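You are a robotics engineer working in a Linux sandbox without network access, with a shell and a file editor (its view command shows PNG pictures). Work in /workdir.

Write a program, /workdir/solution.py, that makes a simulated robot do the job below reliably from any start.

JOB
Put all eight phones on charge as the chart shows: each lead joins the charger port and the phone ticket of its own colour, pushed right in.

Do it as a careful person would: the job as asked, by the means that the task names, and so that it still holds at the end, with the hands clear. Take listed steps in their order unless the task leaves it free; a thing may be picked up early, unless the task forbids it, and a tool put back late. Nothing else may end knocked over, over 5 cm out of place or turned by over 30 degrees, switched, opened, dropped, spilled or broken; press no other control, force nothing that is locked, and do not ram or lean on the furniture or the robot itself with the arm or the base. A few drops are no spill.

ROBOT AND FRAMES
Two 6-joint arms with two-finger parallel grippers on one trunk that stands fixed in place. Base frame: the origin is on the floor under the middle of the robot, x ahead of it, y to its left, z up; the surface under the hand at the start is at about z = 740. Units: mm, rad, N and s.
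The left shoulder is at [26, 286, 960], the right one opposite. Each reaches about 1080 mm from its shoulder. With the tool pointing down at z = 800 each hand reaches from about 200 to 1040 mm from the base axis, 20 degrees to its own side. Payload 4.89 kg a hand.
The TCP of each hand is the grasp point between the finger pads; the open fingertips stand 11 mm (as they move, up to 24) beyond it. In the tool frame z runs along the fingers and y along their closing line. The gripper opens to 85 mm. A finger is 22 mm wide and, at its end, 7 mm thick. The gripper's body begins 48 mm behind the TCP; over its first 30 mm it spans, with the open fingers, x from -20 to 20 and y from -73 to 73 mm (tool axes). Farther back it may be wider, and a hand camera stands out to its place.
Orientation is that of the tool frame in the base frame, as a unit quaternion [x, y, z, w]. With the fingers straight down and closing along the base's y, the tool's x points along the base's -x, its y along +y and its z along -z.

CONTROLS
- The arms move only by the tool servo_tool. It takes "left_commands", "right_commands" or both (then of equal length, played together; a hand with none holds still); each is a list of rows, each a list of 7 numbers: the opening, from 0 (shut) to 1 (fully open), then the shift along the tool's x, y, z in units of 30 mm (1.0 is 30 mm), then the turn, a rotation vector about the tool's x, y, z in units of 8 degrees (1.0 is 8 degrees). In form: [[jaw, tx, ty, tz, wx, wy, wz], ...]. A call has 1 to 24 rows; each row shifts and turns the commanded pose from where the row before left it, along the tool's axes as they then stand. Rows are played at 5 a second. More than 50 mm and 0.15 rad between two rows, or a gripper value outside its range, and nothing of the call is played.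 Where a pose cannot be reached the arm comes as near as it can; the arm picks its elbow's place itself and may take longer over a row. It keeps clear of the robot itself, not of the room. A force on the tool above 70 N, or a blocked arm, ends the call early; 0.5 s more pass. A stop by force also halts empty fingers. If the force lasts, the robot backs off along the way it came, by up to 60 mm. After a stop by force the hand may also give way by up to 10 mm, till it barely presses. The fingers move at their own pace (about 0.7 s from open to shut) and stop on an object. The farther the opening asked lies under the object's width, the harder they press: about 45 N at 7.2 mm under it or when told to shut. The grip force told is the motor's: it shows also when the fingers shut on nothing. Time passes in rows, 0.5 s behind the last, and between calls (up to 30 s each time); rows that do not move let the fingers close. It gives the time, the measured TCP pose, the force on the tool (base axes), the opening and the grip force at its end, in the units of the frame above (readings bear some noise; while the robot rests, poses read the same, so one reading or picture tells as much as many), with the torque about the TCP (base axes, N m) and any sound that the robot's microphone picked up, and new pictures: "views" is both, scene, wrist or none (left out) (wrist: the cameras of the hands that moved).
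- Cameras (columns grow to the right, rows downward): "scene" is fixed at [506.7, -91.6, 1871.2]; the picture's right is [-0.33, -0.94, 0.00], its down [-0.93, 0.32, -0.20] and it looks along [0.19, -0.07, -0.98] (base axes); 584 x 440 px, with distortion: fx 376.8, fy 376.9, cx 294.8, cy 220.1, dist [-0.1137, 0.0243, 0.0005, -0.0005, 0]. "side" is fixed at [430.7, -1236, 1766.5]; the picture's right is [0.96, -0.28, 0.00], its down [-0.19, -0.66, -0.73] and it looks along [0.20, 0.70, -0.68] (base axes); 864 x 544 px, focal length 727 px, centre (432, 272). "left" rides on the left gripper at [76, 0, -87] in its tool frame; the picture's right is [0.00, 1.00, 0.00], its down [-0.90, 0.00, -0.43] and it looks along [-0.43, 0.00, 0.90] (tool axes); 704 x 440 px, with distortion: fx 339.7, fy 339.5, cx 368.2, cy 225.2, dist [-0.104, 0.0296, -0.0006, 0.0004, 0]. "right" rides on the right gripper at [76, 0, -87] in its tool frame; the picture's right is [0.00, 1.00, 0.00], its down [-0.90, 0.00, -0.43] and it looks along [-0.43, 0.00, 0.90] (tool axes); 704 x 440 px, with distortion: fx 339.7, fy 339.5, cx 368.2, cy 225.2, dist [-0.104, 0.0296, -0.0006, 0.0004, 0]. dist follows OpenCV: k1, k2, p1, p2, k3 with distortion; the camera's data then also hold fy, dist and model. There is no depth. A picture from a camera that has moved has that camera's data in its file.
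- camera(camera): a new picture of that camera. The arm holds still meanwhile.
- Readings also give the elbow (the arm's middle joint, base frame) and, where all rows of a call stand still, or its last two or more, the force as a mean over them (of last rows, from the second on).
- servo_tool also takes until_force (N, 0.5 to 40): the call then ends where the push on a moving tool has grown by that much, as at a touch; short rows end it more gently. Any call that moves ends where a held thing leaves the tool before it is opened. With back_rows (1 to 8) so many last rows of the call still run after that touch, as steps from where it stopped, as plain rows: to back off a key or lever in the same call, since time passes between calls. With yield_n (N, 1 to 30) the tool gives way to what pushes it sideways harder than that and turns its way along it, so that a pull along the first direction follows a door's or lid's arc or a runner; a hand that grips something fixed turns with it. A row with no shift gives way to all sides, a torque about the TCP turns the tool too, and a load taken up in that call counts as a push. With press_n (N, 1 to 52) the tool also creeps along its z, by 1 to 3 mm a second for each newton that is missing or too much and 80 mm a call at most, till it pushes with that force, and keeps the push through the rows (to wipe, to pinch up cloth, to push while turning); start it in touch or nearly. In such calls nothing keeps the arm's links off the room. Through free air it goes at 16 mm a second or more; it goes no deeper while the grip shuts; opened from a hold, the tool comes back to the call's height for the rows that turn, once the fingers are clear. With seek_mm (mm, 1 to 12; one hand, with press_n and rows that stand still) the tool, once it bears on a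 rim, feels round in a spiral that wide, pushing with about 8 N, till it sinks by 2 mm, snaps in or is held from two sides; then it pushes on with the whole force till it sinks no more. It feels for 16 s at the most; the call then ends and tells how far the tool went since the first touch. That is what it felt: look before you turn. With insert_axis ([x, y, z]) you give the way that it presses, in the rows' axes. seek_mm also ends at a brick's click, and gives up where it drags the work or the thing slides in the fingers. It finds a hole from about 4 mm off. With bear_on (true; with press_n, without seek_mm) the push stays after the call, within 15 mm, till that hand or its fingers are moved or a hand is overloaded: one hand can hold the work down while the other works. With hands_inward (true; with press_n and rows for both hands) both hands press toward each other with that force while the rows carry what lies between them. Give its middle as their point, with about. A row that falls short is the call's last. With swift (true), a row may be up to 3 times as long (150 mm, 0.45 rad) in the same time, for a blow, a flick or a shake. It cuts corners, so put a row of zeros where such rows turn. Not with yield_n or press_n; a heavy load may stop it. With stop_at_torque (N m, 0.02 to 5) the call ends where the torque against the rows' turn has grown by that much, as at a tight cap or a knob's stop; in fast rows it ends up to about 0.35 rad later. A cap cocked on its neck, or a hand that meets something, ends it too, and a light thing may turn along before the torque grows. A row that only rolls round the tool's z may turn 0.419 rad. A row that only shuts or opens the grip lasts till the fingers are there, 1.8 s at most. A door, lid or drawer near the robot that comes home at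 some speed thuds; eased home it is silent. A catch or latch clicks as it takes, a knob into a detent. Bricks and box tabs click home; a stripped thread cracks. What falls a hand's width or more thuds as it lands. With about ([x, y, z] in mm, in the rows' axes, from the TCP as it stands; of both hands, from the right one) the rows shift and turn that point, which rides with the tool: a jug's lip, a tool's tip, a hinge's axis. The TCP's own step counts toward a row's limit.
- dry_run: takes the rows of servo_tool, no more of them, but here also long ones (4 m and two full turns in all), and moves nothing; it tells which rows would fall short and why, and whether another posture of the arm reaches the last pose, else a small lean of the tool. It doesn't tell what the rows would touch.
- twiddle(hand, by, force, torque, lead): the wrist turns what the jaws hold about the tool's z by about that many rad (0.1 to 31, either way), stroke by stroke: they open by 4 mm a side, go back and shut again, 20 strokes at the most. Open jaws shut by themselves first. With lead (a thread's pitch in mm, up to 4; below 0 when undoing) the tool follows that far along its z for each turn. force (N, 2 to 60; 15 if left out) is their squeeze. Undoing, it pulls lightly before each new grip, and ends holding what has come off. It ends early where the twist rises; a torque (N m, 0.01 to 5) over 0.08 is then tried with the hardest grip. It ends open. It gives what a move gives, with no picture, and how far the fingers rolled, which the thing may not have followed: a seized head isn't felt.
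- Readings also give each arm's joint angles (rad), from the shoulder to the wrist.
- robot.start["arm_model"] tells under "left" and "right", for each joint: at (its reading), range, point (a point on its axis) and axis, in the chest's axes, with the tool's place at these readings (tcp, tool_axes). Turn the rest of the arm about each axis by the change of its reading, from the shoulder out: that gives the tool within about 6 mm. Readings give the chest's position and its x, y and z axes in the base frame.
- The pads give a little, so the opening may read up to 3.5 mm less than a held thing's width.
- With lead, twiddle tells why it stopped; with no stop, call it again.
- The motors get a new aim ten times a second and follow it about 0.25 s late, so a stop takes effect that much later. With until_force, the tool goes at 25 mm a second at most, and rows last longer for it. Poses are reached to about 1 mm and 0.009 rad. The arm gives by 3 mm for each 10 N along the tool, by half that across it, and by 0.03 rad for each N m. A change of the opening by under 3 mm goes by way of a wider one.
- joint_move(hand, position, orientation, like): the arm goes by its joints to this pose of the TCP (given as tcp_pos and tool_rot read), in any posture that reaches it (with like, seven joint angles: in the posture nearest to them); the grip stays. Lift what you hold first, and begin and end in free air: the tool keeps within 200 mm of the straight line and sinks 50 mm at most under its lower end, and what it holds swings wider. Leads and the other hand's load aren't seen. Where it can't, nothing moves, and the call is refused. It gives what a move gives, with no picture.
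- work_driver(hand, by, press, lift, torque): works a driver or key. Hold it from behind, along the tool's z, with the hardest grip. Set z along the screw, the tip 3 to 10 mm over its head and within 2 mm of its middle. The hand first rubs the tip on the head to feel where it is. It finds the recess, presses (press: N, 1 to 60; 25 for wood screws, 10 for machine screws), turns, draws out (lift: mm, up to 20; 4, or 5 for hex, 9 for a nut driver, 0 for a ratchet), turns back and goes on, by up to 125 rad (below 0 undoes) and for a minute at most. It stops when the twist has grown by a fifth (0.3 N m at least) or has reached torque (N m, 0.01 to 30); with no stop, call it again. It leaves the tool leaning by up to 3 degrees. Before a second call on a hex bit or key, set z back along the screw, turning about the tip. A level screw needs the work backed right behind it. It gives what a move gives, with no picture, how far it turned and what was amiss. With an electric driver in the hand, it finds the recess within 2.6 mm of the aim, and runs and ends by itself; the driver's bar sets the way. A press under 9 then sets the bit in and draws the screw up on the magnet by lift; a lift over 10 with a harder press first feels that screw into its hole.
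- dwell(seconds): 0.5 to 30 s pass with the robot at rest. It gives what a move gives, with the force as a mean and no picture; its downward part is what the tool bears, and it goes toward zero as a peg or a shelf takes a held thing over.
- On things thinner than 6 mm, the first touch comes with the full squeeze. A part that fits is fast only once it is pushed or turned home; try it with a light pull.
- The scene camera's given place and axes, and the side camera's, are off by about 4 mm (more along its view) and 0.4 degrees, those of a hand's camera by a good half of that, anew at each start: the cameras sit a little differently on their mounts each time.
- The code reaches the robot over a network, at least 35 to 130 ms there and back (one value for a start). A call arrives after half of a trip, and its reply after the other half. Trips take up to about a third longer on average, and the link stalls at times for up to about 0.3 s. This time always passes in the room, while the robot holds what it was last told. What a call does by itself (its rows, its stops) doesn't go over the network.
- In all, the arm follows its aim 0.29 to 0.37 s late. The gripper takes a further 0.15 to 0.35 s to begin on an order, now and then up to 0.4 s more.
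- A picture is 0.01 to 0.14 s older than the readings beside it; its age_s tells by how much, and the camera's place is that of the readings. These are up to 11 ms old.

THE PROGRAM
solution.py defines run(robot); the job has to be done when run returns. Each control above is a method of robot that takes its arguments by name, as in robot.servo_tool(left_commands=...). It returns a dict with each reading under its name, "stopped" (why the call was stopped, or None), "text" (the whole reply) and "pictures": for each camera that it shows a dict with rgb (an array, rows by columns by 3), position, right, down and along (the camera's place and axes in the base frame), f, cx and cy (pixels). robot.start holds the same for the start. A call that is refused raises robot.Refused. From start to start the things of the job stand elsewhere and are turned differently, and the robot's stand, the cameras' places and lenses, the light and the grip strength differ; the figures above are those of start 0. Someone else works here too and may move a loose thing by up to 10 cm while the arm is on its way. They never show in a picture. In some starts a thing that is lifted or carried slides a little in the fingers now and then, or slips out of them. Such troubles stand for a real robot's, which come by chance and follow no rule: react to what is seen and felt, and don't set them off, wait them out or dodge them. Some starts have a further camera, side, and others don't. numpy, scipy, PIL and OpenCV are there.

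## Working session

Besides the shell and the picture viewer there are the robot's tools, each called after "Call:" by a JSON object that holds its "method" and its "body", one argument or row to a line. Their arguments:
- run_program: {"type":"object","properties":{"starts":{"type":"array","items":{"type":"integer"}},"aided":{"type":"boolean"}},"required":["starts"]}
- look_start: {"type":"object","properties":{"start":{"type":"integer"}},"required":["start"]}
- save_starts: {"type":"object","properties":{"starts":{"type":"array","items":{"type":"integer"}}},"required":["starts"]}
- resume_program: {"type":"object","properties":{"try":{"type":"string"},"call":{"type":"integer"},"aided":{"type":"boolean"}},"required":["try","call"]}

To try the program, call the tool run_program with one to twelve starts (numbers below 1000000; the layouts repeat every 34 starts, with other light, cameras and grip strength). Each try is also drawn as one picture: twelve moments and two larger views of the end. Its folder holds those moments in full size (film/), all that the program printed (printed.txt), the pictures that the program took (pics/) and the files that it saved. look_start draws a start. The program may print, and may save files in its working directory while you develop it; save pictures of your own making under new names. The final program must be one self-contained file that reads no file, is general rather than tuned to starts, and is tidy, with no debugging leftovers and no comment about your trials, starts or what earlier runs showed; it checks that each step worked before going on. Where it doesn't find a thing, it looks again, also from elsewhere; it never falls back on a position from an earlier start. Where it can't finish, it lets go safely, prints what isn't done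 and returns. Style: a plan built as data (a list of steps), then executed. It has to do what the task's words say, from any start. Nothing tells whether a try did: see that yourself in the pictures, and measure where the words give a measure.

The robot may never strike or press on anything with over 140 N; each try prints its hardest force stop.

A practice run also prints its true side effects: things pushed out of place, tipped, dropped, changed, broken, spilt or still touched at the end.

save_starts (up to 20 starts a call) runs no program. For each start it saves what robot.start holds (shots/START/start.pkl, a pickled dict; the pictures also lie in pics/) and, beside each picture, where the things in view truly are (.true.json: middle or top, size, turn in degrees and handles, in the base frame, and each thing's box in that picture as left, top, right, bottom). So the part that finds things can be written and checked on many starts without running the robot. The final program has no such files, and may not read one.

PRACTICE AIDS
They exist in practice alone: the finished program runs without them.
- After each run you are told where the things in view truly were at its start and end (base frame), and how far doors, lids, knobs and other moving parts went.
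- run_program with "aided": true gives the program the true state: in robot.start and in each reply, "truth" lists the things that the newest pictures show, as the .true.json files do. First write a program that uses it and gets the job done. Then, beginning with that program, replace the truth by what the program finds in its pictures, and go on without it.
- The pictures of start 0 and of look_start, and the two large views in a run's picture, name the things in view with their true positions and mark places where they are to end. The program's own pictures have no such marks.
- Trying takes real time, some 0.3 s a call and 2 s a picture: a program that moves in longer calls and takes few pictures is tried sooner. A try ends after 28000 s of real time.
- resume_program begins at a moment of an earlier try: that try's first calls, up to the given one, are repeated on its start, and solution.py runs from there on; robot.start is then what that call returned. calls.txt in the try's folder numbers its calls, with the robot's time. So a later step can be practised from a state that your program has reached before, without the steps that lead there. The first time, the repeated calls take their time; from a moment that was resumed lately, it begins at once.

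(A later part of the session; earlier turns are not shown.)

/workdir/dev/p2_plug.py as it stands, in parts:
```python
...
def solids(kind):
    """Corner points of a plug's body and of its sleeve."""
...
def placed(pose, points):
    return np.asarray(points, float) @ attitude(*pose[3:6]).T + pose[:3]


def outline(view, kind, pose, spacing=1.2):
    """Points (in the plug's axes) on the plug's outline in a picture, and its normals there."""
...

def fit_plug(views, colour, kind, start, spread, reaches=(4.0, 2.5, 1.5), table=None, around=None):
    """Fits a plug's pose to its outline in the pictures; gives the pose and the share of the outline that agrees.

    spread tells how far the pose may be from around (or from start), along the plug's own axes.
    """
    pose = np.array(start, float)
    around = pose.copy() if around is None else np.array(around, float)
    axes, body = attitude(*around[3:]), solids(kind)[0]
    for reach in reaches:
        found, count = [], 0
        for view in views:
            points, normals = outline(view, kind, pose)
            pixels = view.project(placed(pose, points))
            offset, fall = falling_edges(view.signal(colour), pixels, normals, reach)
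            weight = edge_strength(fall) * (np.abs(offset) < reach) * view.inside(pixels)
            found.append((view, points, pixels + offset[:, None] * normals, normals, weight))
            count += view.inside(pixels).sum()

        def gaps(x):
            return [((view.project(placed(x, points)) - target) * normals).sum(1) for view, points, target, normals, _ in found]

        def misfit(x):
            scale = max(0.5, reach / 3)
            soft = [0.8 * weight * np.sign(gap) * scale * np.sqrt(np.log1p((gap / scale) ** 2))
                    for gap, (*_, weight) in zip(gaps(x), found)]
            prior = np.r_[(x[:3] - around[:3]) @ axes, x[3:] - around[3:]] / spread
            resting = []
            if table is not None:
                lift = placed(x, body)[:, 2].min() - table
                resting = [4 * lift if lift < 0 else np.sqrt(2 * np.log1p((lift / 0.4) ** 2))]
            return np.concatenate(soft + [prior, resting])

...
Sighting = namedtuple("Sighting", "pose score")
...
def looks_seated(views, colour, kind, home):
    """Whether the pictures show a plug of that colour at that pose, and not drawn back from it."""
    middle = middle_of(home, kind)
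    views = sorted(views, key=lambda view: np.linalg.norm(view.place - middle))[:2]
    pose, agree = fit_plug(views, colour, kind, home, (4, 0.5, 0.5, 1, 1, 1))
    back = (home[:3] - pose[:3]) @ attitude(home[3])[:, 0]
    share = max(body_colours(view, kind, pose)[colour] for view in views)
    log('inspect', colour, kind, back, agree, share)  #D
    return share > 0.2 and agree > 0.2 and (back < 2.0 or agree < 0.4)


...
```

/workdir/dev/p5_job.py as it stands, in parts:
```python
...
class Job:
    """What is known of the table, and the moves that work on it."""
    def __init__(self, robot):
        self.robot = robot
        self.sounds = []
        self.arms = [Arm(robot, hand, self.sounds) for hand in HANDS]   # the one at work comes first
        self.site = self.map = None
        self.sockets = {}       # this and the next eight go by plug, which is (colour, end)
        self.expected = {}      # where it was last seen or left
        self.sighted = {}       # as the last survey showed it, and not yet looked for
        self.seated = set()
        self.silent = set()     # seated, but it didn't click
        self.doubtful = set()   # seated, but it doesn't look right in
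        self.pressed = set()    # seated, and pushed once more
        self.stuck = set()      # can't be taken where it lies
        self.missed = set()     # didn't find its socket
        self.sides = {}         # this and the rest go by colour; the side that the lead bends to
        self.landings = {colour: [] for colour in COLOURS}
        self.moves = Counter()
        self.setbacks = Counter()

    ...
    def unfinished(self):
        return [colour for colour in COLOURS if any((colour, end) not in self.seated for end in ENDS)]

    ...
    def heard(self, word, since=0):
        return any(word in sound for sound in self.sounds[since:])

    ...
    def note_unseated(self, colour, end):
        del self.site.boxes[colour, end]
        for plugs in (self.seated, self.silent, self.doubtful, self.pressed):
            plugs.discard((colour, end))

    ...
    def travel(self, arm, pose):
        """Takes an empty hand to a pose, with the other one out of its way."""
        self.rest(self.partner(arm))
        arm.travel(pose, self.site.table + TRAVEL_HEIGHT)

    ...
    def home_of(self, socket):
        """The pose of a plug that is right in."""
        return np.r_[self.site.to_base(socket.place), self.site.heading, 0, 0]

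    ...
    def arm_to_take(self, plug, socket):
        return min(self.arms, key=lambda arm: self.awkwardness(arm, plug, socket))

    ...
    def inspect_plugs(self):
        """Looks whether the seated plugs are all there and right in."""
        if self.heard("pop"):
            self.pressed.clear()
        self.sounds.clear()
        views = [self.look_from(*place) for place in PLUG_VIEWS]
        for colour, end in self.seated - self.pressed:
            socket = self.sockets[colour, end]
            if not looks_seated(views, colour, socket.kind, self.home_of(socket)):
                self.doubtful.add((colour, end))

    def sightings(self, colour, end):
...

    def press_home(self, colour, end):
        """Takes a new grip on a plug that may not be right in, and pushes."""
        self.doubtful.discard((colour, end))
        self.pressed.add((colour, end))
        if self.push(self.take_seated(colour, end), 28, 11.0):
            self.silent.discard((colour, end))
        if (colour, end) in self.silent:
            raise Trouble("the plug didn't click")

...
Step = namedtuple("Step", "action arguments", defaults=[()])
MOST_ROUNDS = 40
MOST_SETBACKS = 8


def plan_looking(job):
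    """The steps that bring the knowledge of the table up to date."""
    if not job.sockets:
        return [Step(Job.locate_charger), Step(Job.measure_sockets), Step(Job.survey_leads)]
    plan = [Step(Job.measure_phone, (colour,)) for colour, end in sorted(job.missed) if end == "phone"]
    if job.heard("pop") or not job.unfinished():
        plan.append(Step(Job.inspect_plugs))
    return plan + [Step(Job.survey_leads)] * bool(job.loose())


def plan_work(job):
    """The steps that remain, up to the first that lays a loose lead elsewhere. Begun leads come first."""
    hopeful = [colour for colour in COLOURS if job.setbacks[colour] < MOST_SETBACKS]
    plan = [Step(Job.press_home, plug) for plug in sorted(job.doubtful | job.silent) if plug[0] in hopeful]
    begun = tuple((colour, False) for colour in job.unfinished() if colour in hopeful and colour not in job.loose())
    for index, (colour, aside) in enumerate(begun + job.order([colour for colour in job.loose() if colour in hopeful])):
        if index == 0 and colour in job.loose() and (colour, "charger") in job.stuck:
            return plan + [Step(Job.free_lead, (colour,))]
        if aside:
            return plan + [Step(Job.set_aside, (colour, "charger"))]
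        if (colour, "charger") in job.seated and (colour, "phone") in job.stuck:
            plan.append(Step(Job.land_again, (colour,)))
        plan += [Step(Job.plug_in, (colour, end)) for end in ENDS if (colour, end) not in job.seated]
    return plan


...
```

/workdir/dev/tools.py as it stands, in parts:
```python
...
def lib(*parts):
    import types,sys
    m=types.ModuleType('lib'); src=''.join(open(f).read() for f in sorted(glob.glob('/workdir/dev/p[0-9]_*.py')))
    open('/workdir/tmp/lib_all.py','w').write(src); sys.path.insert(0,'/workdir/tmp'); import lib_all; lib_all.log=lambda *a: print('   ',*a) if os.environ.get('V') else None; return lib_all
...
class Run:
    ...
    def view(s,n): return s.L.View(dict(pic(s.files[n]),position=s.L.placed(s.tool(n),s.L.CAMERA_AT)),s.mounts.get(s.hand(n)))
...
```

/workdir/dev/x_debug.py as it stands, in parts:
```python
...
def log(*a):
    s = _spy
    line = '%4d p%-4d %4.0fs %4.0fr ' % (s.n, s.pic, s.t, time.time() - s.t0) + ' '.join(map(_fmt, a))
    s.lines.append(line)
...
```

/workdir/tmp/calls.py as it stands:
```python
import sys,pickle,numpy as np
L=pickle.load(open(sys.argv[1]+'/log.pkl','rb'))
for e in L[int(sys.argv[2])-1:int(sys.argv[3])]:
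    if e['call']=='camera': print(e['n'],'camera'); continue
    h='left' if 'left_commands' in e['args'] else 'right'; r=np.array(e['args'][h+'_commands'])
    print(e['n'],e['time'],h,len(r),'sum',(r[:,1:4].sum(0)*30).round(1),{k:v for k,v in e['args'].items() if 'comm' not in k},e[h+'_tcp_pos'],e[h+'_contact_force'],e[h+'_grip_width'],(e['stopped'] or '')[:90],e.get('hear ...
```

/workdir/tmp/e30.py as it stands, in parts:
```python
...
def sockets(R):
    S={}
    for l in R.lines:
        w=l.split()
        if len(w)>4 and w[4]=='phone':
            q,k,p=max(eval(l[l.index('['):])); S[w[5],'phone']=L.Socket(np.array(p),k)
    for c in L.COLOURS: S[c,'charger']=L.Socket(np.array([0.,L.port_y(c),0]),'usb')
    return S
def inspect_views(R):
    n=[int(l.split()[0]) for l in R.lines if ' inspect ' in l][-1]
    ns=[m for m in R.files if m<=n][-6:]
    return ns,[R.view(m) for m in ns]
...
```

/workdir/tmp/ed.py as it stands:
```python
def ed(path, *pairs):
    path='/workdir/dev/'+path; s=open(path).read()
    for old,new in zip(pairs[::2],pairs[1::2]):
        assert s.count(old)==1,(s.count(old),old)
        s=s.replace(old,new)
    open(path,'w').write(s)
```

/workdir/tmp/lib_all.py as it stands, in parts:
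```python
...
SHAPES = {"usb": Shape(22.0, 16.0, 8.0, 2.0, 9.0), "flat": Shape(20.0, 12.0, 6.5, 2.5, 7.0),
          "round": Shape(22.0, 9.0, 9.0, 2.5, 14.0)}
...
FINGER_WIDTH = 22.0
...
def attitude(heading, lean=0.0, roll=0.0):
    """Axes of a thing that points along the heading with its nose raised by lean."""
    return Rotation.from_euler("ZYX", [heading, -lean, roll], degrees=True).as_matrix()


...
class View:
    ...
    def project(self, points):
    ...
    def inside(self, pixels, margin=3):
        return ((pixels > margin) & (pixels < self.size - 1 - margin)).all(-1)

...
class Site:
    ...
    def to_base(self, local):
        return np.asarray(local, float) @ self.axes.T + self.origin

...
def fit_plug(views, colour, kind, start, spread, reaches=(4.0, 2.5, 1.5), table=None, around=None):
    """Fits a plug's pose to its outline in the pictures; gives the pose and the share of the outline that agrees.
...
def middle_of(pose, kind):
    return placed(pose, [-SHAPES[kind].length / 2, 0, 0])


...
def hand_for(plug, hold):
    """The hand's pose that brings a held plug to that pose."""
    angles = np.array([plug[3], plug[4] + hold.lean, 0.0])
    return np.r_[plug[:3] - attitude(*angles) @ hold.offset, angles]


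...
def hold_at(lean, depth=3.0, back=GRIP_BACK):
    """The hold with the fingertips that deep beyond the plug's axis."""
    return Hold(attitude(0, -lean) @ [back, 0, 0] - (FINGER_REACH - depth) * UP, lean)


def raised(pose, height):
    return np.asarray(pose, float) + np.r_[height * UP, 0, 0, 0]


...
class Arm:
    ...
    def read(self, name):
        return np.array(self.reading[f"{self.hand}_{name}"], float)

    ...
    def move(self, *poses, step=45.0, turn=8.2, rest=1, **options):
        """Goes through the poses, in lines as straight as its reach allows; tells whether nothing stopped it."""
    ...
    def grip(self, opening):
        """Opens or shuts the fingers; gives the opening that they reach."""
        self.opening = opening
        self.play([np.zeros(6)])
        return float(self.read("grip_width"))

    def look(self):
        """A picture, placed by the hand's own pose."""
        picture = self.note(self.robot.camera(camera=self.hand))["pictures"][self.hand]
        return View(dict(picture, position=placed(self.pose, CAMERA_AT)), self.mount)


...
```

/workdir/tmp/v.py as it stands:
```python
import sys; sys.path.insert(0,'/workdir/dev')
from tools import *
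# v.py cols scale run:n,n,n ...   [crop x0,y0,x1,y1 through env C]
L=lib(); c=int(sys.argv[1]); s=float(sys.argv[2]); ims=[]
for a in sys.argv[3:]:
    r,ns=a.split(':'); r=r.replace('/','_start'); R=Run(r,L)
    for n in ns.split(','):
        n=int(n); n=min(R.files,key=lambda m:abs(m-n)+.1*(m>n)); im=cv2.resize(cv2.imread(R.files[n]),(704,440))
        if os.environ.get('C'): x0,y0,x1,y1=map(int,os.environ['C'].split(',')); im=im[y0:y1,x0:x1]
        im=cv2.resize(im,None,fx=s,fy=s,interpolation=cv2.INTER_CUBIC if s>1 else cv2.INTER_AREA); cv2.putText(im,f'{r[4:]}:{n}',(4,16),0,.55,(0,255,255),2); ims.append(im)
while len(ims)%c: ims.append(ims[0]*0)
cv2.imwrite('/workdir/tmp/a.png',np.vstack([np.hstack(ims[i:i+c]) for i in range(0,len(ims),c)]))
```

View /workdir/tmp/a.png

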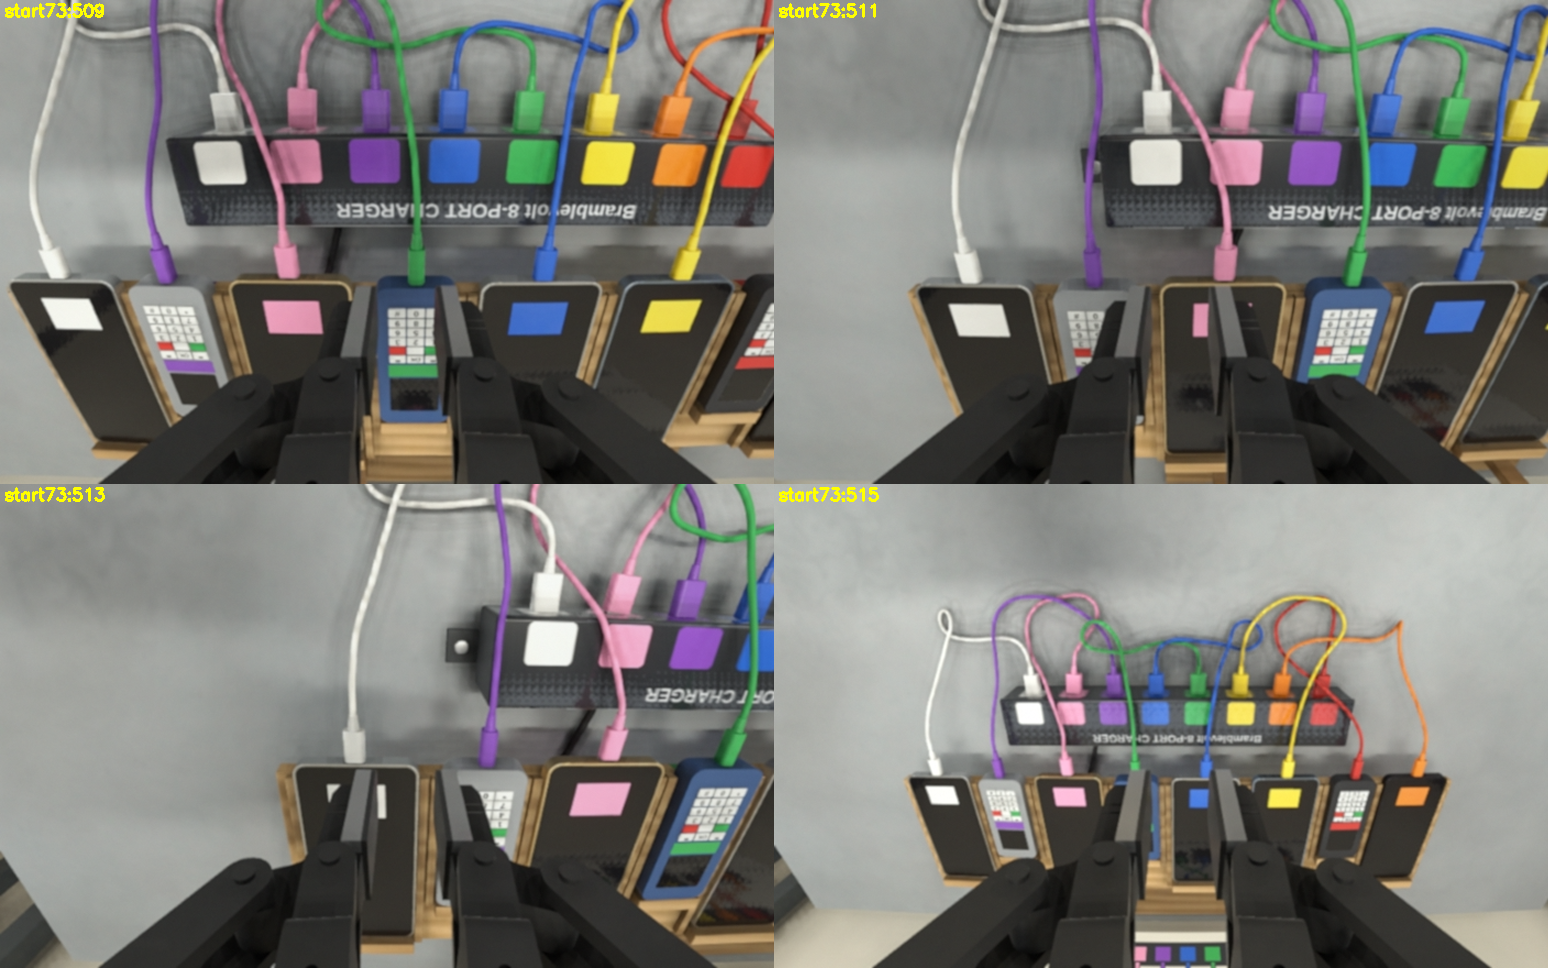

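```bash
cd /workdir && A=1 X=1 R=87,176 W=150 python tmp/tr.py 020/73 | grep -v "ready"; python - <<'E'
import sys; sys.path.insert(0,'/workdir/dev')
from tools import *
L=lib(); R=Run('020_start73',L); print([n for n in R.files if 100<n<205])
E
```

```text
##### runs/020_start73
p87 == plug_in pink charger
p92 sight right [-137 -238 4 -58 0 -1] 0.94 -> [-136 -238 4 -58 0 0] 0.86
p92 grip right [-145 -223 24 -58 0 0] 26.00 0.00
p92 down [0 -1 0 0 0 0] [0 0 1] False
p92 width 15.90 
p92 taken 15.90 [-1 0 4] [-146 -225 24 -58 0 0]
p98 landing [-210 -234] 22.00 side 1.00 aside 0.00
p101 hold [0 0 0] [0 -2 0] 0.73
p107 enter [2 0 0 0] [-6 0 -2] False
      push -0.23S
p107 == plug_in pink phone
p117 sight right [-205 -171 7 -123 0 83] 0.80 -> [-206 -173 6 -125 1 58] 0.54
p117 grip right [-194 -159 26 -125 1 -7] 16.50 0.00
p117 down [0 1 1 0 0 0] [0 0 0] False
p117 width 6.80 
p117 taken 6.80 [0 0 0] [-194 -158 28 -125 1 -7]
p117 place [-140 47 -125] 59.02
p132 sight right [-175 -20 5 -125 0 83] 0.78 -> [-175 -21 7 -127 3 -62] 0.74
p132 grip right [-166 -4 26 -127 3 7] 16.50 1.07
p132 down [0 0 0 0 0 0] [0 0 1] False
p132 width 7.00 
p132 taken 7.00 [0 0 0] [-166 -3 26 -127 3 6]
p132 place [-140 47 -126] 108.32
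p147 sight right [-151 44 3 -163 0 0] 0.65 -> [-152 44 5 -164 -1 -61] 0.75
p147 grip left [-158 43 26 -164 0 7] 14.00 33.90
p147 down [0 -1 1 0 0 0] [0 0 0] False
p147 width 6.80 
p147 taken 6.80 [-1 0 0] [-157 42 27 -164 0 7]
p158 meet [-1 0 0 0 0 0] True
p158 width 
p165 hold [1 0 0] [0 -3 0] 0.57
p171 enter [2 0 0 0] [-9 0 1] False
p175 enter [2 0 0 0] [0 -1 0] True
p175 enter [3 0 0 0] [0 0 -1] True
[101, 107, 113, 115, 117, 128, 130, 132, 143, 145, 147, 156, 158, 165, 171, 175, 184, 186, 192, 195, 200]
```

```bash
cd /workdir && sed -n '/plug_in pink phone/,/plug_in white charger/p' runs/020_start73/log.txt | tail -22 | cut -c1-150; python tmp/calls.py runs/020_start73 158 180 | cut -c1-200;  python tmp/v.py 3 0.75 020/73:107,113,128,143,165,171,175,192,195
```

```text
 136 p132   342s  828r place [-140.0 47.5 -126.9] 108.32
 147 p147   365s  883r sight right [-151.2 44.0 3.3 -163.6 0.0 0.2] 0.65 -> [-152.1 44.0 5.9 -164.4 -1.4 -61.5] 0.75
 147 p147   365s  885r grip left [-158.2 43.7 26.2 -164.6 -0.0 7.1] 14.00 33.90
 151 p147   381s  904r down [0.3 -1.0 1.6 -0.1 0.0 -0.1] [0.6 -0.5 -0.1] False
 152 p147   382s  907r width 6.80 [-1.1 0.4 0.7]
 152 p147   382s  907r taken 6.80 [-1.1 0.4 0.7] [-157.9 42.7 27.7 -164.7 0.0 7.1]
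 159 p158   396s  945r meet [-1.6 -0.0 0.4 0.0 -0.1 0.2] True
 160 p158   397s  947r width [12.3] [-1.8 0.1 0.9]
 165 p165   409s  972r hold [20.0 0.0 -19.7] 0 seen [1.0 0.7 0.7] [-0.0 -3.4 -0.0] 0.57
 167 p165   412s  979r ready (0, 0) [-0.2 1.2 -0.4 0.1]
 168 p165   413s  982r ready (0, 0) [0.5 -0.6 -1.0 -0.4]
 169 p165   414s  984r ready (0, 0) [0.0 -0.7 0.1 0.1]
 170 p165   415s  986r ready (0, 0) [-0.7 0.5 0.2 0.1]
 172 p171   418s  995r enter [2.4 -0.6 -0.1 0.1] [-9.2 -0.2 1.0] False
 173 p171   419s  998r ready (0, 0) [2.4 -0.5 0.0 0.1]
 174 p171   420s 1001r ready (0, 0) [0.6 -0.5 0.0 0.1]
 176 p175   423s 1009r enter [2.2 0.5 -0.1 -0.3] [-0.9 -1.5 0.6] True
 177 p175   424s 1013r ready (0, 1.7) [0.0 0.3 -0.7 -0.3]
 178 p175   425s 1015r ready (0, 1.7) [0.3 -0.8 0.1 0.3]
 179 p175   426s 1017r ready (0, 1.7) [-1.0 0.3 0.3 0.3]
 180 p175   429s 1024r enter [3.2 -0.1 -0.6 -0.3] [-0.1 0.2 -1.0] True
 182 p175   432s 1029r == plug_in white charger
158 camera
159 395.9 right 6 sum [ 0.8 -0.7 19.7] {'until_force': 6} [743.4, -276.1, 924.2] [0.1, -0.4, -0.1] 25.9   []
160 397.3 right 1 sum [0. 0. 0.] {} [743.3, -276.2, 924.2] [-1.8, 0.1, 0.9] 12.3   []
161 398.6 left 1 sum [0. 0. 0.] {} [769.8, -246.9, 925.7] [-0.4, 0.1, 0.3] 16.9   []
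162 400.8 left 7 sum [  -0.    0. -110.] {} [767.2, -169.6, 1003.5] [0.3, 0.6, 0.3] 16.9   []
163 405.6 left 20 sum [ 300.3  694.  -337.9] {} [457.0, 617.1, 1031.1] [-0.1, 0.3, -0.4] 16.9   []
164 408.8 right 12 sum [-154.4  -57.3    8.1] {} [897.1, -348.0, 889.8] [-0.4, 0.8, -0.1] 12.3   []
165 camera
166 410.3 right 2 sum [-18.6  -0.9  47.9] {} [917.3, -349.4, 843.0] [0.4, -0.1, -0.8] 12.3   []
167 411.7 right 3 sum [-3.4  0.7 13.1] {} [920.4, -347.4, 829.4] [-1.5, 0.0, 0.2] 12.3   []
168 412.9 right 2 sum [-3.3 -1.3 -0.5] {} [924.2, -349.3, 828.9] [0.0, -0.1, 0.4] 12.3   []
169 414.1 right 2 sum [-0.5  0.6 -1. ] {} [924.7, -349.3, 830.0] [-0.9, -0.5, -0.7] 12.3   []
170 415.2 right 2 sum [-0.5  0.6  0.1] {} [924.5, -348.3, 830.1] [0.8, -0.5, -0.4] 12.3   []
171 camera
172 417.7 right 8 sum [-8.7 -0.4  0.2] {'until_force': 10} [930.3, -349.3, 830.0] [-9.2, -0.2, 1.0] 12.3   []
173 418.9 right 2 sum [9.6 0.6 0.2] {} [923.0, -349.3, 829.8] [-0.7, -0.4, -1.2] 12.3   []
174 420.1 right 2 sum [-0.7  0.6 -0.1] {} [924.2, -349.1, 829.8] [0.5, 0.2, 0.0] 12.3   []
175 camera
176 422.8 right 8 sum [-9.   0.4 -0.1] {'until_force': 10} [930.1, -348.1, 830.0] [-0.9, -1.5, 0.6] 12.3 stopped in row 8 (right hand): the force on the tool changed by as much as was asked; the   []
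177 424.0 right 2 sum [ 9.4 -0.6 -1.5] {} [920.8, -348.3, 831.0] [-0.8, -0.2, -0.6] 12.3   []
178 425.2 right 2 sum [-2.9 -0.4 -0.6] {} [923.9, -349.6, 831.6] [0.3, -0.5, -0.6] 12.3   []
179 426.4 right 2 sum [-0.8  0.9  0. ] {} [923.6, -348.5, 831.8] [-0.2, -0.4, -1.4] 12.3   []
180 428.8 right 9 sum [-9.6 -0.2  0.2] {'until_force': 10} [931.1, -348.7, 831.2] [-0.1, 0.2, -1.0] 12.3 stopped in row 9 (right hand): the force on the tool changed by as much as was asked; the  snap
```

View /workdir/tmp/a.png

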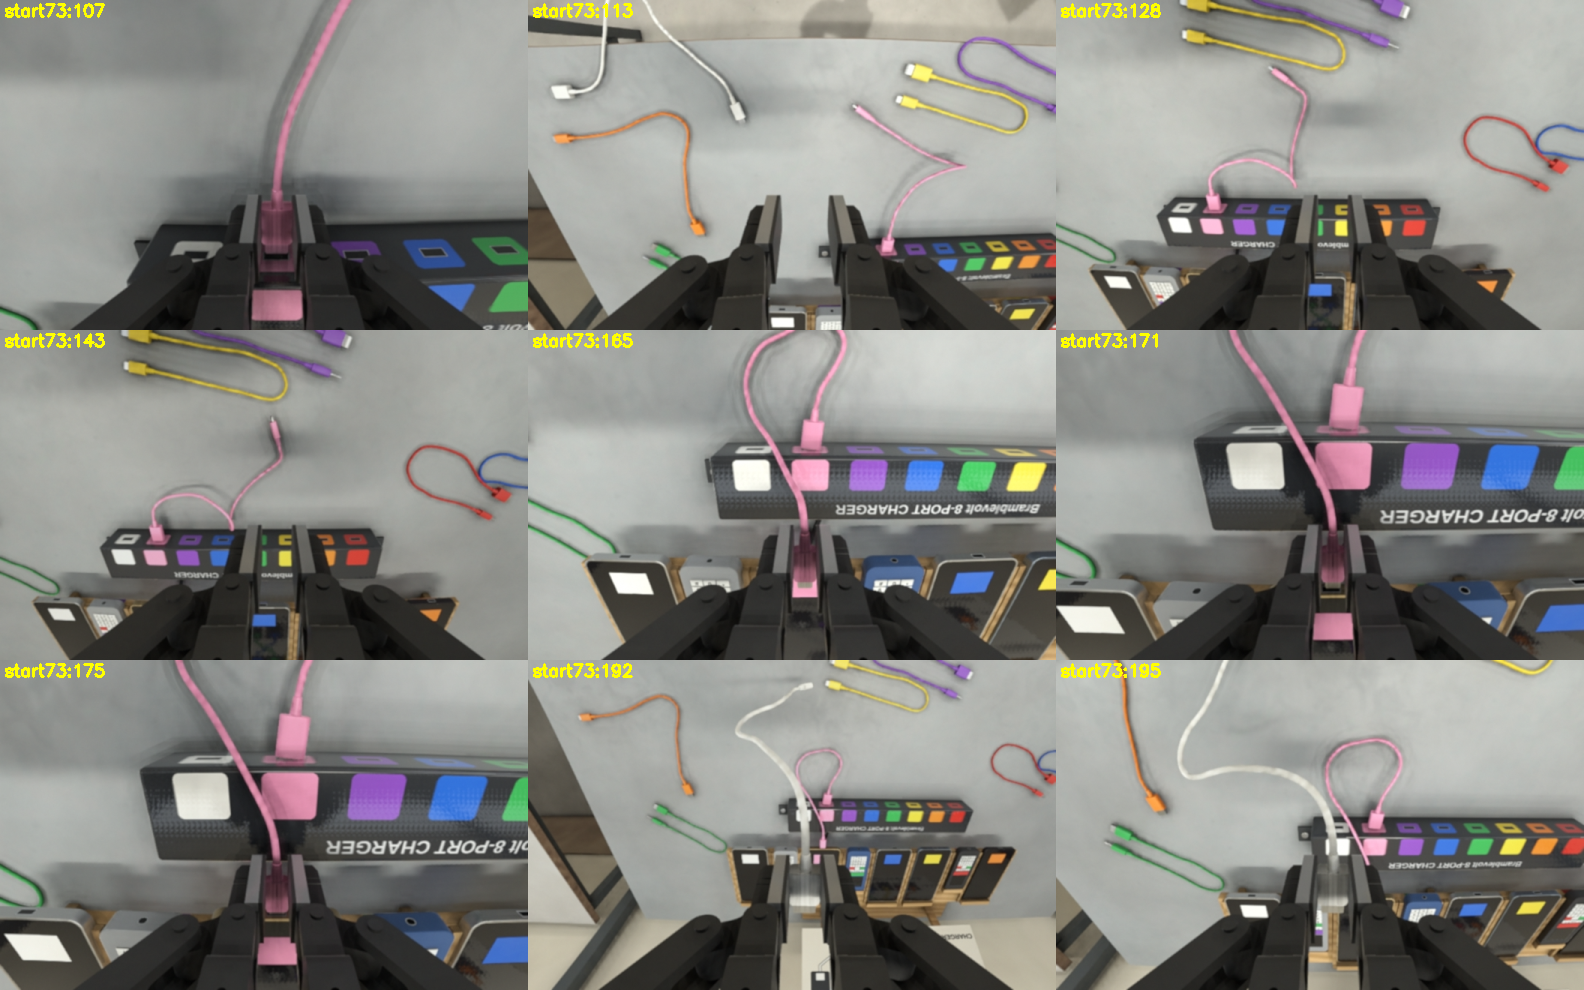

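```bash
cd /workdir && python tmp/calls.py runs/020_start73 117 160 | grep -v camera | cut -c1-150; python - <<'E'
import sys; sys.path.insert(0,'/workdir/tmp')
from e30 import *
L.outline=rear
R=Run('020_start73',L); s=sockets(R)['pink','charger']; home=np.r_[R.site.to_base(s.place),R.site.heading,0,0]
for n in (113,115,117,128,130,132,143,145,147,156,165,171,175,195):
    v=R.view(n)
    if not v.inside(v.project(home[:3]),20): continue
    pose,ag=L.fit_plug([v],'pink','usb',home,(4,1,0.3,4,0.5,0.5))
    print(n,round(np.linalg.norm(v.place-home[:3])),((L.middle_of(home,'usb')-L.middle_of(pose,'usb'))@R.site.axes).round(1),round(pose[3]-home[3],1),round(ag,2))
E
```

```text
118 307.3 right 5 sum [21.  46.3 93.4] {} [682.2, -389.3, 778.5] [-0.1, 0.1, 0.1] 16.9   []
119 309.3 right 6 sum [-0.9  0.4 12.1] {'until_force': 5} [680.6, -388.1, 768.0] [0.0, 0.1, -0.3] 16.9   []
120 310.7 right 1 sum [0. 0. 0.] {} [680.6, -388.1, 768.1] [0.5, -0.9, 0.8] 6.8   []
121 312.0 right 3 sum [  -1.8  -12.5 -103.4] {} [678.2, -387.3, 872.3] [-0.2, 0.0, -0.6] 6.8   []
122 315.7 right 7 sum [ 2.19e+02 -7.20e+01  2.00e-01] {} [744.3, -167.3, 870.7] [0.0, 0.5, -0.1] 6.8   []
123 317.5 right 5 sum [ 1.2  1.  89.4] {} [744.1, -165.1, 783.8] [0.3, -0.2, 0.1] 6.8   []
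124 319.2 right 5 sum [-0.6  2.4 14. ] {'until_force': 5} [746.6, -167.3, 769.2] [1.2, -0.6, -0.8] 6.8   []
125 320.6 right 1 sum [0. 0. 0.] {} [746.5, -167.4, 769.0] [-0.6, 0.2, 0.6] 15.0   []
126 322.4 right 5 sum [-2.000e-01 -1.000e-01 -1.059e+02] {} [746.4, -168.7, 875.8] [0.3, -0.1, 0.0] 15.0   []
127 326.6 right 17 sum [-11.8  -1.3 -94.1] {} [751.8, -181.4, 970.9] [-0.1, -0.5, -0.9] 15.0   []
129 332.5 right 17 sum [-52.4 -44.9  96.2] {} [737.7, -265.9, 873.5] [0.8, 1.1, -0.5] 21.9   []
131 334.0 right 3 sum [-11.6 -70.4  -1.1] {} [674.7, -232.9, 876.0] [0.4, 0.2, -0.8] 21.9   []
133 337.8 right 5 sum [24.7 17.1 94.5] {} [708.2, -235.8, 780.7] [-0.5, -0.3, -0.3] 16.8   []
134 339.8 right 6 sum [ 2.5 -1.9 13.8] {'until_force': 5} [708.6, -233.5, 766.3] [0.4, 0.2, 1.1] 16.8   []
135 341.2 right 1 sum [0. 0. 0.] {} [708.6, -233.5, 766.3] [-0.8, -0.1, 0.3] 7.0   []
136 342.5 right 3 sum [  -5.4   10.8 -103.5] {} [709.3, -235.4, 868.6] [-0.4, 0.7, -0.8] 7.0   []
137 346.0 right 3 sum [ 76.  -11.6  -2.1] {} [746.2, -167.5, 871.6] [-0.3, 0.0, -0.5] 7.0   []
138 347.8 right 5 sum [-0.6 -0.  92.1] {} [743.5, -168.1, 779.6] [0.3, -0.4, -0.5] 7.0   []
139 349.4 right 4 sum [ 1.7  1.8 11.6] {'until_force': 5} [747.2, -168.3, 769.0] [0.4, 0.1, 0.0] 7.0   []
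140 351.2 right 1 sum [0. 0. 0.] {} [747.2, -168.3, 769.0] [-0.6, -0.1, 0.0] 14.8   []
141 353.0 right 5 sum [  -0.5    0.  -105.9] {} [747.0, -168.4, 873.8] [-0.9, -0.2, -0.1] 14.8   []
142 357.2 right 17 sum [-12.2  -1.2 -96. ] {} [751.1, -181.2, 970.4] [0.0, 0.2, 0.1] 14.8   []
144 363.9 right 21 sum [-26.2 -11.3  95.5] {} [746.2, -220.8, 874.9] [0.1, 0.7, 0.0] 22.0   []
146 365.4 right 3 sum [ -7.2 -70.9  -0.2] {} [712.6, -157.8, 874.4] [0.1, 0.4, -0.6] 22.0   []
148 372.3 right 20 sum [-303.6 -230.8 -154.6] {} [459.5, -622.6, 1028.2] [0.3, -0.3, -0.2] 22.0   []
149 377.9 left 24 sum [-580.2   39.   273. ] {} [716.5, -184.5, 776.8] [-0.9, 0.2, -0.4] 14.1   []
150 378.9 left 1 sum [0. 0. 0.] {} [716.4, -184.3, 776.7] [0.4, -0.9, 0.4] 14.1   []
151 380.6 left 5 sum [ 0.   0.4 10.8] {'until_force': 5} [717.2, -187.0, 767.6] [0.6, -0.5, -0.1] 14.1   []
152 382.2 left 1 sum [0. 0. 0.] {} [717.2, -186.9, 767.6] [-1.1, 0.4, 0.7] 6.8   []
153 383.8 left 3 sum [  -1.4    9.5 -103.6] {} [714.7, -188.1, 872.5] [0.2, -0.2, -0.6] 6.8   []
154 389.1 left 22 sum [-149.2  -77.9  -34.1] {} [774.0, -247.1, 923.7] [-0.2, -0.3, -0.6] 7.0   []
155 390.4 left 3 sum [ 3.6 -0.9 -1.4] {} [769.6, -247.2, 925.7] [-0.2, -0.2, -0.9] 7.0   []
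157 393.8 right 12 sum [-284.6  237.7  203.3] {} [745.8, -289.5, 938.3] [-0.3, -0.6, 0.7] 25.9   []
159 395.9 right 6 sum [ 0.8 -0.7 19.7] {'until_force': 6} [743.4, -276.1, 924.2] [0.1, -0.4, -0.1] 25.9   []
160 397.3 right 1 sum [0. 0. 0.] {} [743.3, -276.2, 924.2] [-1.8, 0.1, 0.9] 12.3   []
113 412 [-0.3  0.4  0. ] -0.2 0.43
128 383 [ 0.3 -1.   0. ] 0.4 0.6
130 251 [-0.6  0.3 -0.1] 1.1 0.8
143 383 [ 0.6 -0.7  0. ] 0.4 0.65
145 247 [-0.3  1.2 -0.2] 0.2 0.98
156 320 [ 0.2 -1.2  0. ] -3.3 0.69
165 211 [ 1.2 -1.6 -0. ] -5.8 0.73
171 147 [ 1.4 -1.7 -0. ] -6.6 0.57
175 146 [ 1.3 -1.5 -0. ] -6.5 0.56
195 322 [ 1.1 -1.   0. ] -6.4 0.62
```

```bash
cd /workdir && grep -n "around" dev/p[1-5]*.py | cut -c1-140 && python - <<'E'
import sys; sys.path.insert(0,'/workdir/tmp')
from ed import ed
ed('p2_plug.py',
'''def fit_plug(views, colour, kind, start, spread, reaches=(4.0, 2.5, 1.5), table=None, around=None):
    """Fits a plug's pose to its outline in the pictures; gives the pose and the share of the outline that agrees.

    spread tells how far the pose may be from around (or from start), along the plug's own axes.
    """
    pose = np.array(start, float)
    around = pose.copy() if around is None else np.array(around, float)
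    axes, body = attitude(*around[3:]), solids(kind)[0]
''',
'''def fit_plug(views, colour, kind, start, spread, reaches=(4.0, 2.5, 1.5), table=None, front=0.0):
    """Fits a plug's pose to its outline in the pictures; gives the pose and the share of the outline that agrees.

    spread tells how far the pose may be from start, along the plug's own axes. So many mm of its front are left out.
    """
    pose = start = np.array(start, float)
    axes, body = attitude(*start[3:]), solids(kind)[0]
''',
'''            points, normals = outline(view, kind, pose)
            pixels = view.project(placed(pose, points))
''',
'''            points, normals = outline(view, kind, pose)
            points, normals = (part[points[:, 0] < -front] for part in (points, normals))
            pixels = view.project(placed(pose, points))
''',
'''np.r_[(x[:3] - around[:3]) @ axes, x[3:] - around[3:]] / spread''','''np.r_[(x[:3] - start[:3]) @ axes, x[3:] - start[3:]] / spread''',
'''    """Whether the pictures show a plug of that colour at that pose, and not drawn back from it."""''',
'''    """Whether the pictures show a plug of that colour at that pose, neither drawn back from it nor askew.

    The plug's front doesn't count, for it blends with its own mirror image round the socket.
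    """''',
'''    pose, agree = fit_plug(views, colour, kind, home, (4, 0.5, 0.5, 1, 1, 1))
    back = (home[:3] - pose[:3]) @ attitude(home[3])[:, 0]
''','''    pose, agree = fit_plug(views, colour, kind, home, (4, 1, 0.3, 4, 0.5, 0.5), front=4.0)
    back = (middle - middle_of(pose, kind)) @ attitude(home[3])[:, 0]
''',
'''back, agree, share)  #D''','''back, agree, share, pose[3] - home[3])  #D''',
'''(back < 2.0 or agree < 0.4)''','''(back < 1.3 and abs(pose[3] - home[3]) < 3 or agree < 0.4)''')
ed('p5_job.py',
'''        self.pressed = set()    # seated, and pushed once more
''','''        self.presses = Counter()    # how often it was pushed again since it was seated
''',
'''        for plugs in (self.seated, self.silent, self.doubtful, self.pressed):
''','''        self.presses[colour, end] = 0
        for plugs in (self.seated, self.silent, self.doubtful):
''',
'''            self.pressed.clear()
''','''            self.presses.clear()
''',
'''        for colour, end in self.seated - self.pressed:
            socket = self.sockets[colour, end]
            if not looks_seated(views, colour, socket.kind, self.home_of(socket)):
                self.doubtful.add((colour, end))
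''','''        self.doubtful = {plug for plug in self.seated
                         if not looks_seated(views, plug[0], self.sockets[plug].kind, self.home_of(self.sockets[plug]))}
''',
'''    def press_home(self, colour, end):
        """Takes a new grip on a plug that may not be right in, and pushes."""
        self.doubtful.discard((colour, end))
        self.pressed.add((colour, end))
''','''    def part_cables(self, colour):
        """Opens the fingers just over a USB plug, to brush aside any cable that is trapped behind it."""
        socket = self.sockets[colour, "charger"]
        arm = self.arm_to_take(self.home_of(socket), socket)
        pose = hand_for(self.home_of(socket), hold_at(0, -SHAPES["usb"].thick / 2 - 1.5, FINGER_WIDTH / 2 + 2))
        arm.opening = 1.0
        self.travel(arm, raised(pose, 24))
        arm.move(pose, step=3, until_force=5)
        log('part', arm.pose - pose, arm.read('contact_force'))  #D
        arm.look()  #D
        arm.grip(SHAPES["usb"].width + 12)
        arm.look()  #D

    def press_home(self, colour, end):
        """Takes a new grip on a plug that may not be right in, and pushes."""
        self.presses[colour, end] += 1
        if end == "charger":
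            self.part_cables(colour)
''',
'''    plan = [Step(Job.press_home, plug) for plug in sorted(job.doubtful | job.silent) if plug[0] in hopeful]
''','''    plan = [Step(Job.press_home, plug) for plug in sorted(job.doubtful | job.silent) if job.presses[plug] < MOST_PRESSES]
''',
'''MOST_SETBACKS = 8
''','''MOST_SETBACKS = 8
MOST_PRESSES = 3
''')
E
grep -n "pressed\|doubtful" dev/p5_job.py | cut -c1-160
```

```text
dev/p2_plug.py:58:def fit_plug(views, colour, kind, start, spread, reaches=(4.0, 2.5, 1.5), table=None, around=None):
dev/p2_plug.py:61:    spread tells how far the pose may be from around (or from start), along the plug's own axes.
dev/p2_plug.py:64:    around = pose.copy() if around is None else np.array(around, float)
dev/p2_plug.py:65:    axes, body = attitude(*around[3:]), solids(kind)[0]
dev/p2_plug.py:83:            prior = np.r_[(x[:3] - around[:3]) @ axes, x[3:] - around[3:]] / spread
dev/p2_plug.py:286:        around = points[np.linalg.norm(points - point, axis=1) < 13]
dev/p2_plug.py:287:        if len(around) < 20:
dev/p2_plug.py:289:        middle = around.mean(0)
dev/p2_plug.py:290:        spread, axes = np.linalg.eigh(np.cov(around.T * [[1], [1], [0.5]]))
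33:        self.doubtful = set()   # seated, but it doesn't look right in
65:        for plugs in (self.seated, self.silent, self.doubtful):
193:        self.doubtful = {plug for plug in self.seated
449:        log('pressed', arm.read('grip_width'), arm.read('grip_force'), arm.read('contact_force'), self.loc(arm.pose))  #D
784:    plan = [Step(Job.press_home, plug) for plug in sorted(job.doubtful | job.silent) if job.presses[plug] < MOST_PRESSES]
827:    done = job.seated - job.doubtful - job.silent
```

```bash
cd /workdir && python - <<'E'
import sys; sys.path.insert(0,'/workdir/tmp')
from ed import ed
ed('p5_job.py','''    if job.heard("pop") or not job.unfinished():''','''    if job.heard("pop") or job.doubtful or not job.unfinished():''')
ed('p2_plug.py','''    pose, agree = fit_plug(views, colour, kind, home, (4, 1, 0.3, 4, 0.5, 0.5), front=4.0)
''','''    starts = [np.r_[placed(home, [-back, 0, 0]), home[3:]] for back in (0, 3.5, 7)]
    fits = [Sighting(*fit_plug(views, colour, kind, start, (4, 1, 0.3, 4, 0.5, 0.5), front=4.0)) for start in starts]
    pose, agree = max(fits, key=lambda fit: fit.score + 0.05 * (fit is fits[0]))
''')
E
cat > tmp/e32.py <<'E'
import sys; sys.path.insert(0,'/workdir/tmp')
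from e30 import *
import collections,time
last=[]; L.log=lambda *a: last.append(a)
res=collections.defaultdict(list)
for d in sorted(glob.glob('runs/017_*')+glob.glob('runs/020_*')):
    if d.endswith(('start16','start3')): continue
    R=Run(d,L); ns,views=inspect_views(R)
    for i,((c,e),s) in enumerate(sockets(R).items()):
        for sh in (0,)+((2.5,4,6,9)[(i+len(res[0]))%4],):
            home=np.r_[R.site.to_base(s.place+[sh,0,0]),R.site.heading,0,0]
            ok=L.looks_seated(views,c,s.kind,home); res[sh].append(ok)
            if ok==(sh>0): print(d[5:],c,e,sh,np.round(last[-1][3:],2),flush=True)
for k in res: print(k,len(res[k]),np.mean(res[k]))
E
time python tmp/e32.py
```

```text
017_start15 red phone 2.5 [ 0.85  1.    1.   -0.32]
017_start27 blue phone 2.5 [0.45 0.57 1.   0.03]
017_start27 pink phone 2.5 [1.27 0.71 1.   0.35]
020_start69 red phone 2.5 [1.23 0.98 1.   0.32]
020_start72 red phone 2.5 [ 1.2   0.94  1.   -0.08]
020_start73 pink phone 0 [1.75 0.68 1.   0.75]
020_start73 pink charger 0 [ 1.84  0.68  1.   -5.56]
020_start75 blue phone 2.5 [ 1.28  0.91  1.   -0.71]
020_start78 orange charger 0 [1.9  0.87 1.   3.54]
020_start91 pink charger 0 [ 1.35  0.53  0.99 -0.64]
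0 352 0.9886363636363636
2.5 176 0.03409090909090909
6 176 0.0
real	3m59.420s
user	3m40.776s
sys	0m2.909s
```

```bash
cd /workdir && python - <<'E'
import sys; sys.path.insert(0,'/workdir/tmp')
from ed import ed
ed('p2_plug.py','''    return share > 0.2 and agree > 0.2 and (back < 1.3 and abs(pose[3] - home[3]) < 3 or agree < 0.4)''',
'''    true = back < (1.3 if kind == "usb" else 0.9) and abs(pose[3] - home[3]) < 3
    return share > 0.2 and agree > 0.2 and (true or agree < 0.4)''')
ed('p5_job.py','MOST_PRESSES = 3','MOST_PRESSES = 2')
E
python tmp/resume.py "020/78:173:inspect_plugs;press_home orange charger;inspect_plugs;END" "020/73:182:inspect_plugs;press_home pink charger;press_home pink phone;inspect_plugs;END"; python -c "import solution"
```

```text
020/78:173:inspect_plugs;press_home orange charger;inspect_plugs;END 382.3 [('orange', 'charger'), ('orange', 'phone'), ('red', 'charger'), ('red', 'phone')]
020/73:182:inspect_plugs;press_home pink charger;press_home pink phone;inspect_plugs;END 432.3 [('pink', 'charger')]
```

Call:
{"method": "resume_program", "body": {
  "try": "020_start78",
  "call": 173
}}

```text
start 78: the program ran to its end; ended at 416 s after 35 calls; force stops 2, the hardest at 77 N; side effects: none; picture: runs/021_start78/film.png
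truly, at the start (base frame, mm): orange lead middle [657.0, -141.0, 742.0]; orange usb plug middle [676.0, -49.0, 744.0], turned -32.0 degrees; orange phone plug middle [723.0, -55.0, 743.0], turned -31.0 degrees; red lead middle [654.0, 214.0, 742.0]; red usb plug middle [663.0, 313.0, 744.0], turned -17.0 degrees; red phone plug middle [699.0, 310.0, 744.0], turned -18.0 degrees; yellow lead middle [652.0, -192.0, 745.0]; yellow usb plug middle [637.0, -284.0, 744.0], turned -169.0 degrees; yellow phone plug middle [680.0, -296.0, 743.0], turned -171.0 degrees; blue lead middle [630.0, 105.0, 743.0]; blue usb plug middle [574.0, 191.0, 744.0], turned 23.0 degrees; blue phone plug middle [608.0, 202.0, 744.0], turned 24.0 degrees; green lead middle [735.0, -510.0, 742.0]; green usb plug middle [679.0, -594.0, 744.0], turned 157.0 degrees; green phone plug middle [712.0, -611.0, 744.0], turned 157.0 degrees; pink lead middle [523.0, -131.0, 743.0]
truly, at the end (base frame, mm): orange lead middle [655.0, 74.0, 748.0]; orange usb plug middle [759.0, -17.0, 746.0], turned -125.0 degrees; orange phone plug middle [533.0, 25.0, 744.0], turned 125.0 degrees; red lead middle [644.0, 78.0, 747.0]; red usb plug middle [768.0, 27.0, 770.0], turned -89.0 degrees; red phone plug middle [531.0, 2.0, 744.0], turned 141.0 degrees; yellow lead middle [665.0, -189.0, 742.0]; yellow usb plug middle [637.0, -284.0, 744.0], turned 177.0 degrees; yellow phone plug middle [680.0, -291.0, 743.0], turned -179.0 degrees; blue lead middle [518.0, 346.0, 743.0]; blue usb plug middle [623.0, 431.0, 745.0], turned -58.0 degrees; blue phone plug middle [564.0, 222.0, 743.0], turned -149.0 degrees; green lead middle [735.0, -510.0, 742.0]; green usb plug middle [679.0, -594.0, 744.0], turned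 157.0 degrees; green phone plug middle [712.0, -611.0, 744.0], turned 157.0 degrees; pink lead middle [523.0, -131.0, 743.0]
press_home orange charger: the plug has left its socket
r: end of the experiment

troubles 1 real 65 cpu 4
```

Call:
{"method": "resume_program", "body": {
  "try": "020_start73",
  "call": 182
}}

```text
start 73: the program ran to its end; ended at 481 s after 30 calls; force stops 0; side effects: none; picture: runs/022_start73/film.png
truly, at the start (base frame, mm): orange lead middle [803.0, -110.0, 742.0]; orange usb plug middle [736.0, -34.0, 744.0], turned 31.0 degrees; orange phone plug middle [767.0, -16.0, 743.0], turned 31.0 degrees; red lead middle [795.0, 54.0, 742.0]; red usb plug middle [822.0, 149.0, 744.0], turned -24.0 degrees; red phone plug middle [856.0, 137.0, 744.0], turned -24.0 degrees; yellow lead middle [666.0, -239.0, 742.0]; yellow usb plug middle [625.0, -332.0, 744.0], turned 167.0 degrees; yellow phone plug middle [660.0, -340.0, 743.0], turned 167.0 degrees; blue lead middle [788.0, 172.0, 742.0]; blue usb plug middle [772.0, 268.0, 744.0], turned 7.0 degrees; blue phone plug middle [808.0, 273.0, 743.0], turned 7.0 degrees; green lead middle [972.0, -634.0, 742.0]; green usb plug middle [900.0, -705.0, 744.0], turned 145.0 degrees; green phone plug middle [928.0, -728.0, 744.0], turned 145.0 degrees; pink lead middle [707.0, -364.0, 742.0]
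truly, at the end (base frame, mm): orange lead middle [724.0, -662.0, 743.0]; orange usb plug middle [857.0, -630.0, 745.0], turned -83.0 degrees; orange phone plug middle [703.0, -795.0, 743.0], turned -178.0 degrees; red lead middle [795.0, 54.0, 742.0]; red usb plug middle [822.0, 149.0, 744.0], turned -24.0 degrees; red phone plug middle [856.0, 137.0, 744.0], turned -24.0 degrees; yellow lead middle [666.0, -239.0, 742.0]; yellow usb plug middle [625.0, -332.0, 744.0], turned 167.0 degrees; yellow phone plug middle [660.0, -340.0, 743.0], turned 167.0 degrees; blue lead middle [788.0, 172.0, 742.0]; blue usb plug middle [772.0, 268.0, 744.0], turned 7.0 degrees; blue phone plug middle [808.0, 273.0, 743.0], turned 7.0 degrees; green lead middle [972.0, -634.0, 742.0]; green usb plug middle [900.0, -705.0, 744.0], turned 145.0 degrees; green phone plug middle [928.0, -728.0, 744.0], turned 145.0 degrees; pink lead middle [815.0, -256.0, 758.0]
]),tuple(w[1:]))])
    ~~~~~~~^^^^^^^^^^^^^^^^^^^^^^^^^^^^^^^^^^^^^^^^^^^^^
  File "solution.py", line 1737, in execute
    action(job, *arguments)
    ~~~~~~^^^^^^^^^^^^^^^^^
  File "solution.py", line 1662, in press_home
    if self.push(self.take_seated(colour, end), 28, 11.0):
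                 ~~~~~~~~~~~~~~~~^^^^^^^^^^^^^
  File "solution.py", line 1418, in take_seated
    self.note_unseated(colour, end)
    ~~~~~~~~~~~~~~~~~~^^^^^^^^^^^^^
  File "solution.py", line 997, in note_unseated
    del self.site.boxes[colour, end]
        ~~~~~~~~~~~~~~~^^^^^^^^^^^^^
KeyError: ('pink', 'phone')

troubles 0 real 58 cpu 3
```

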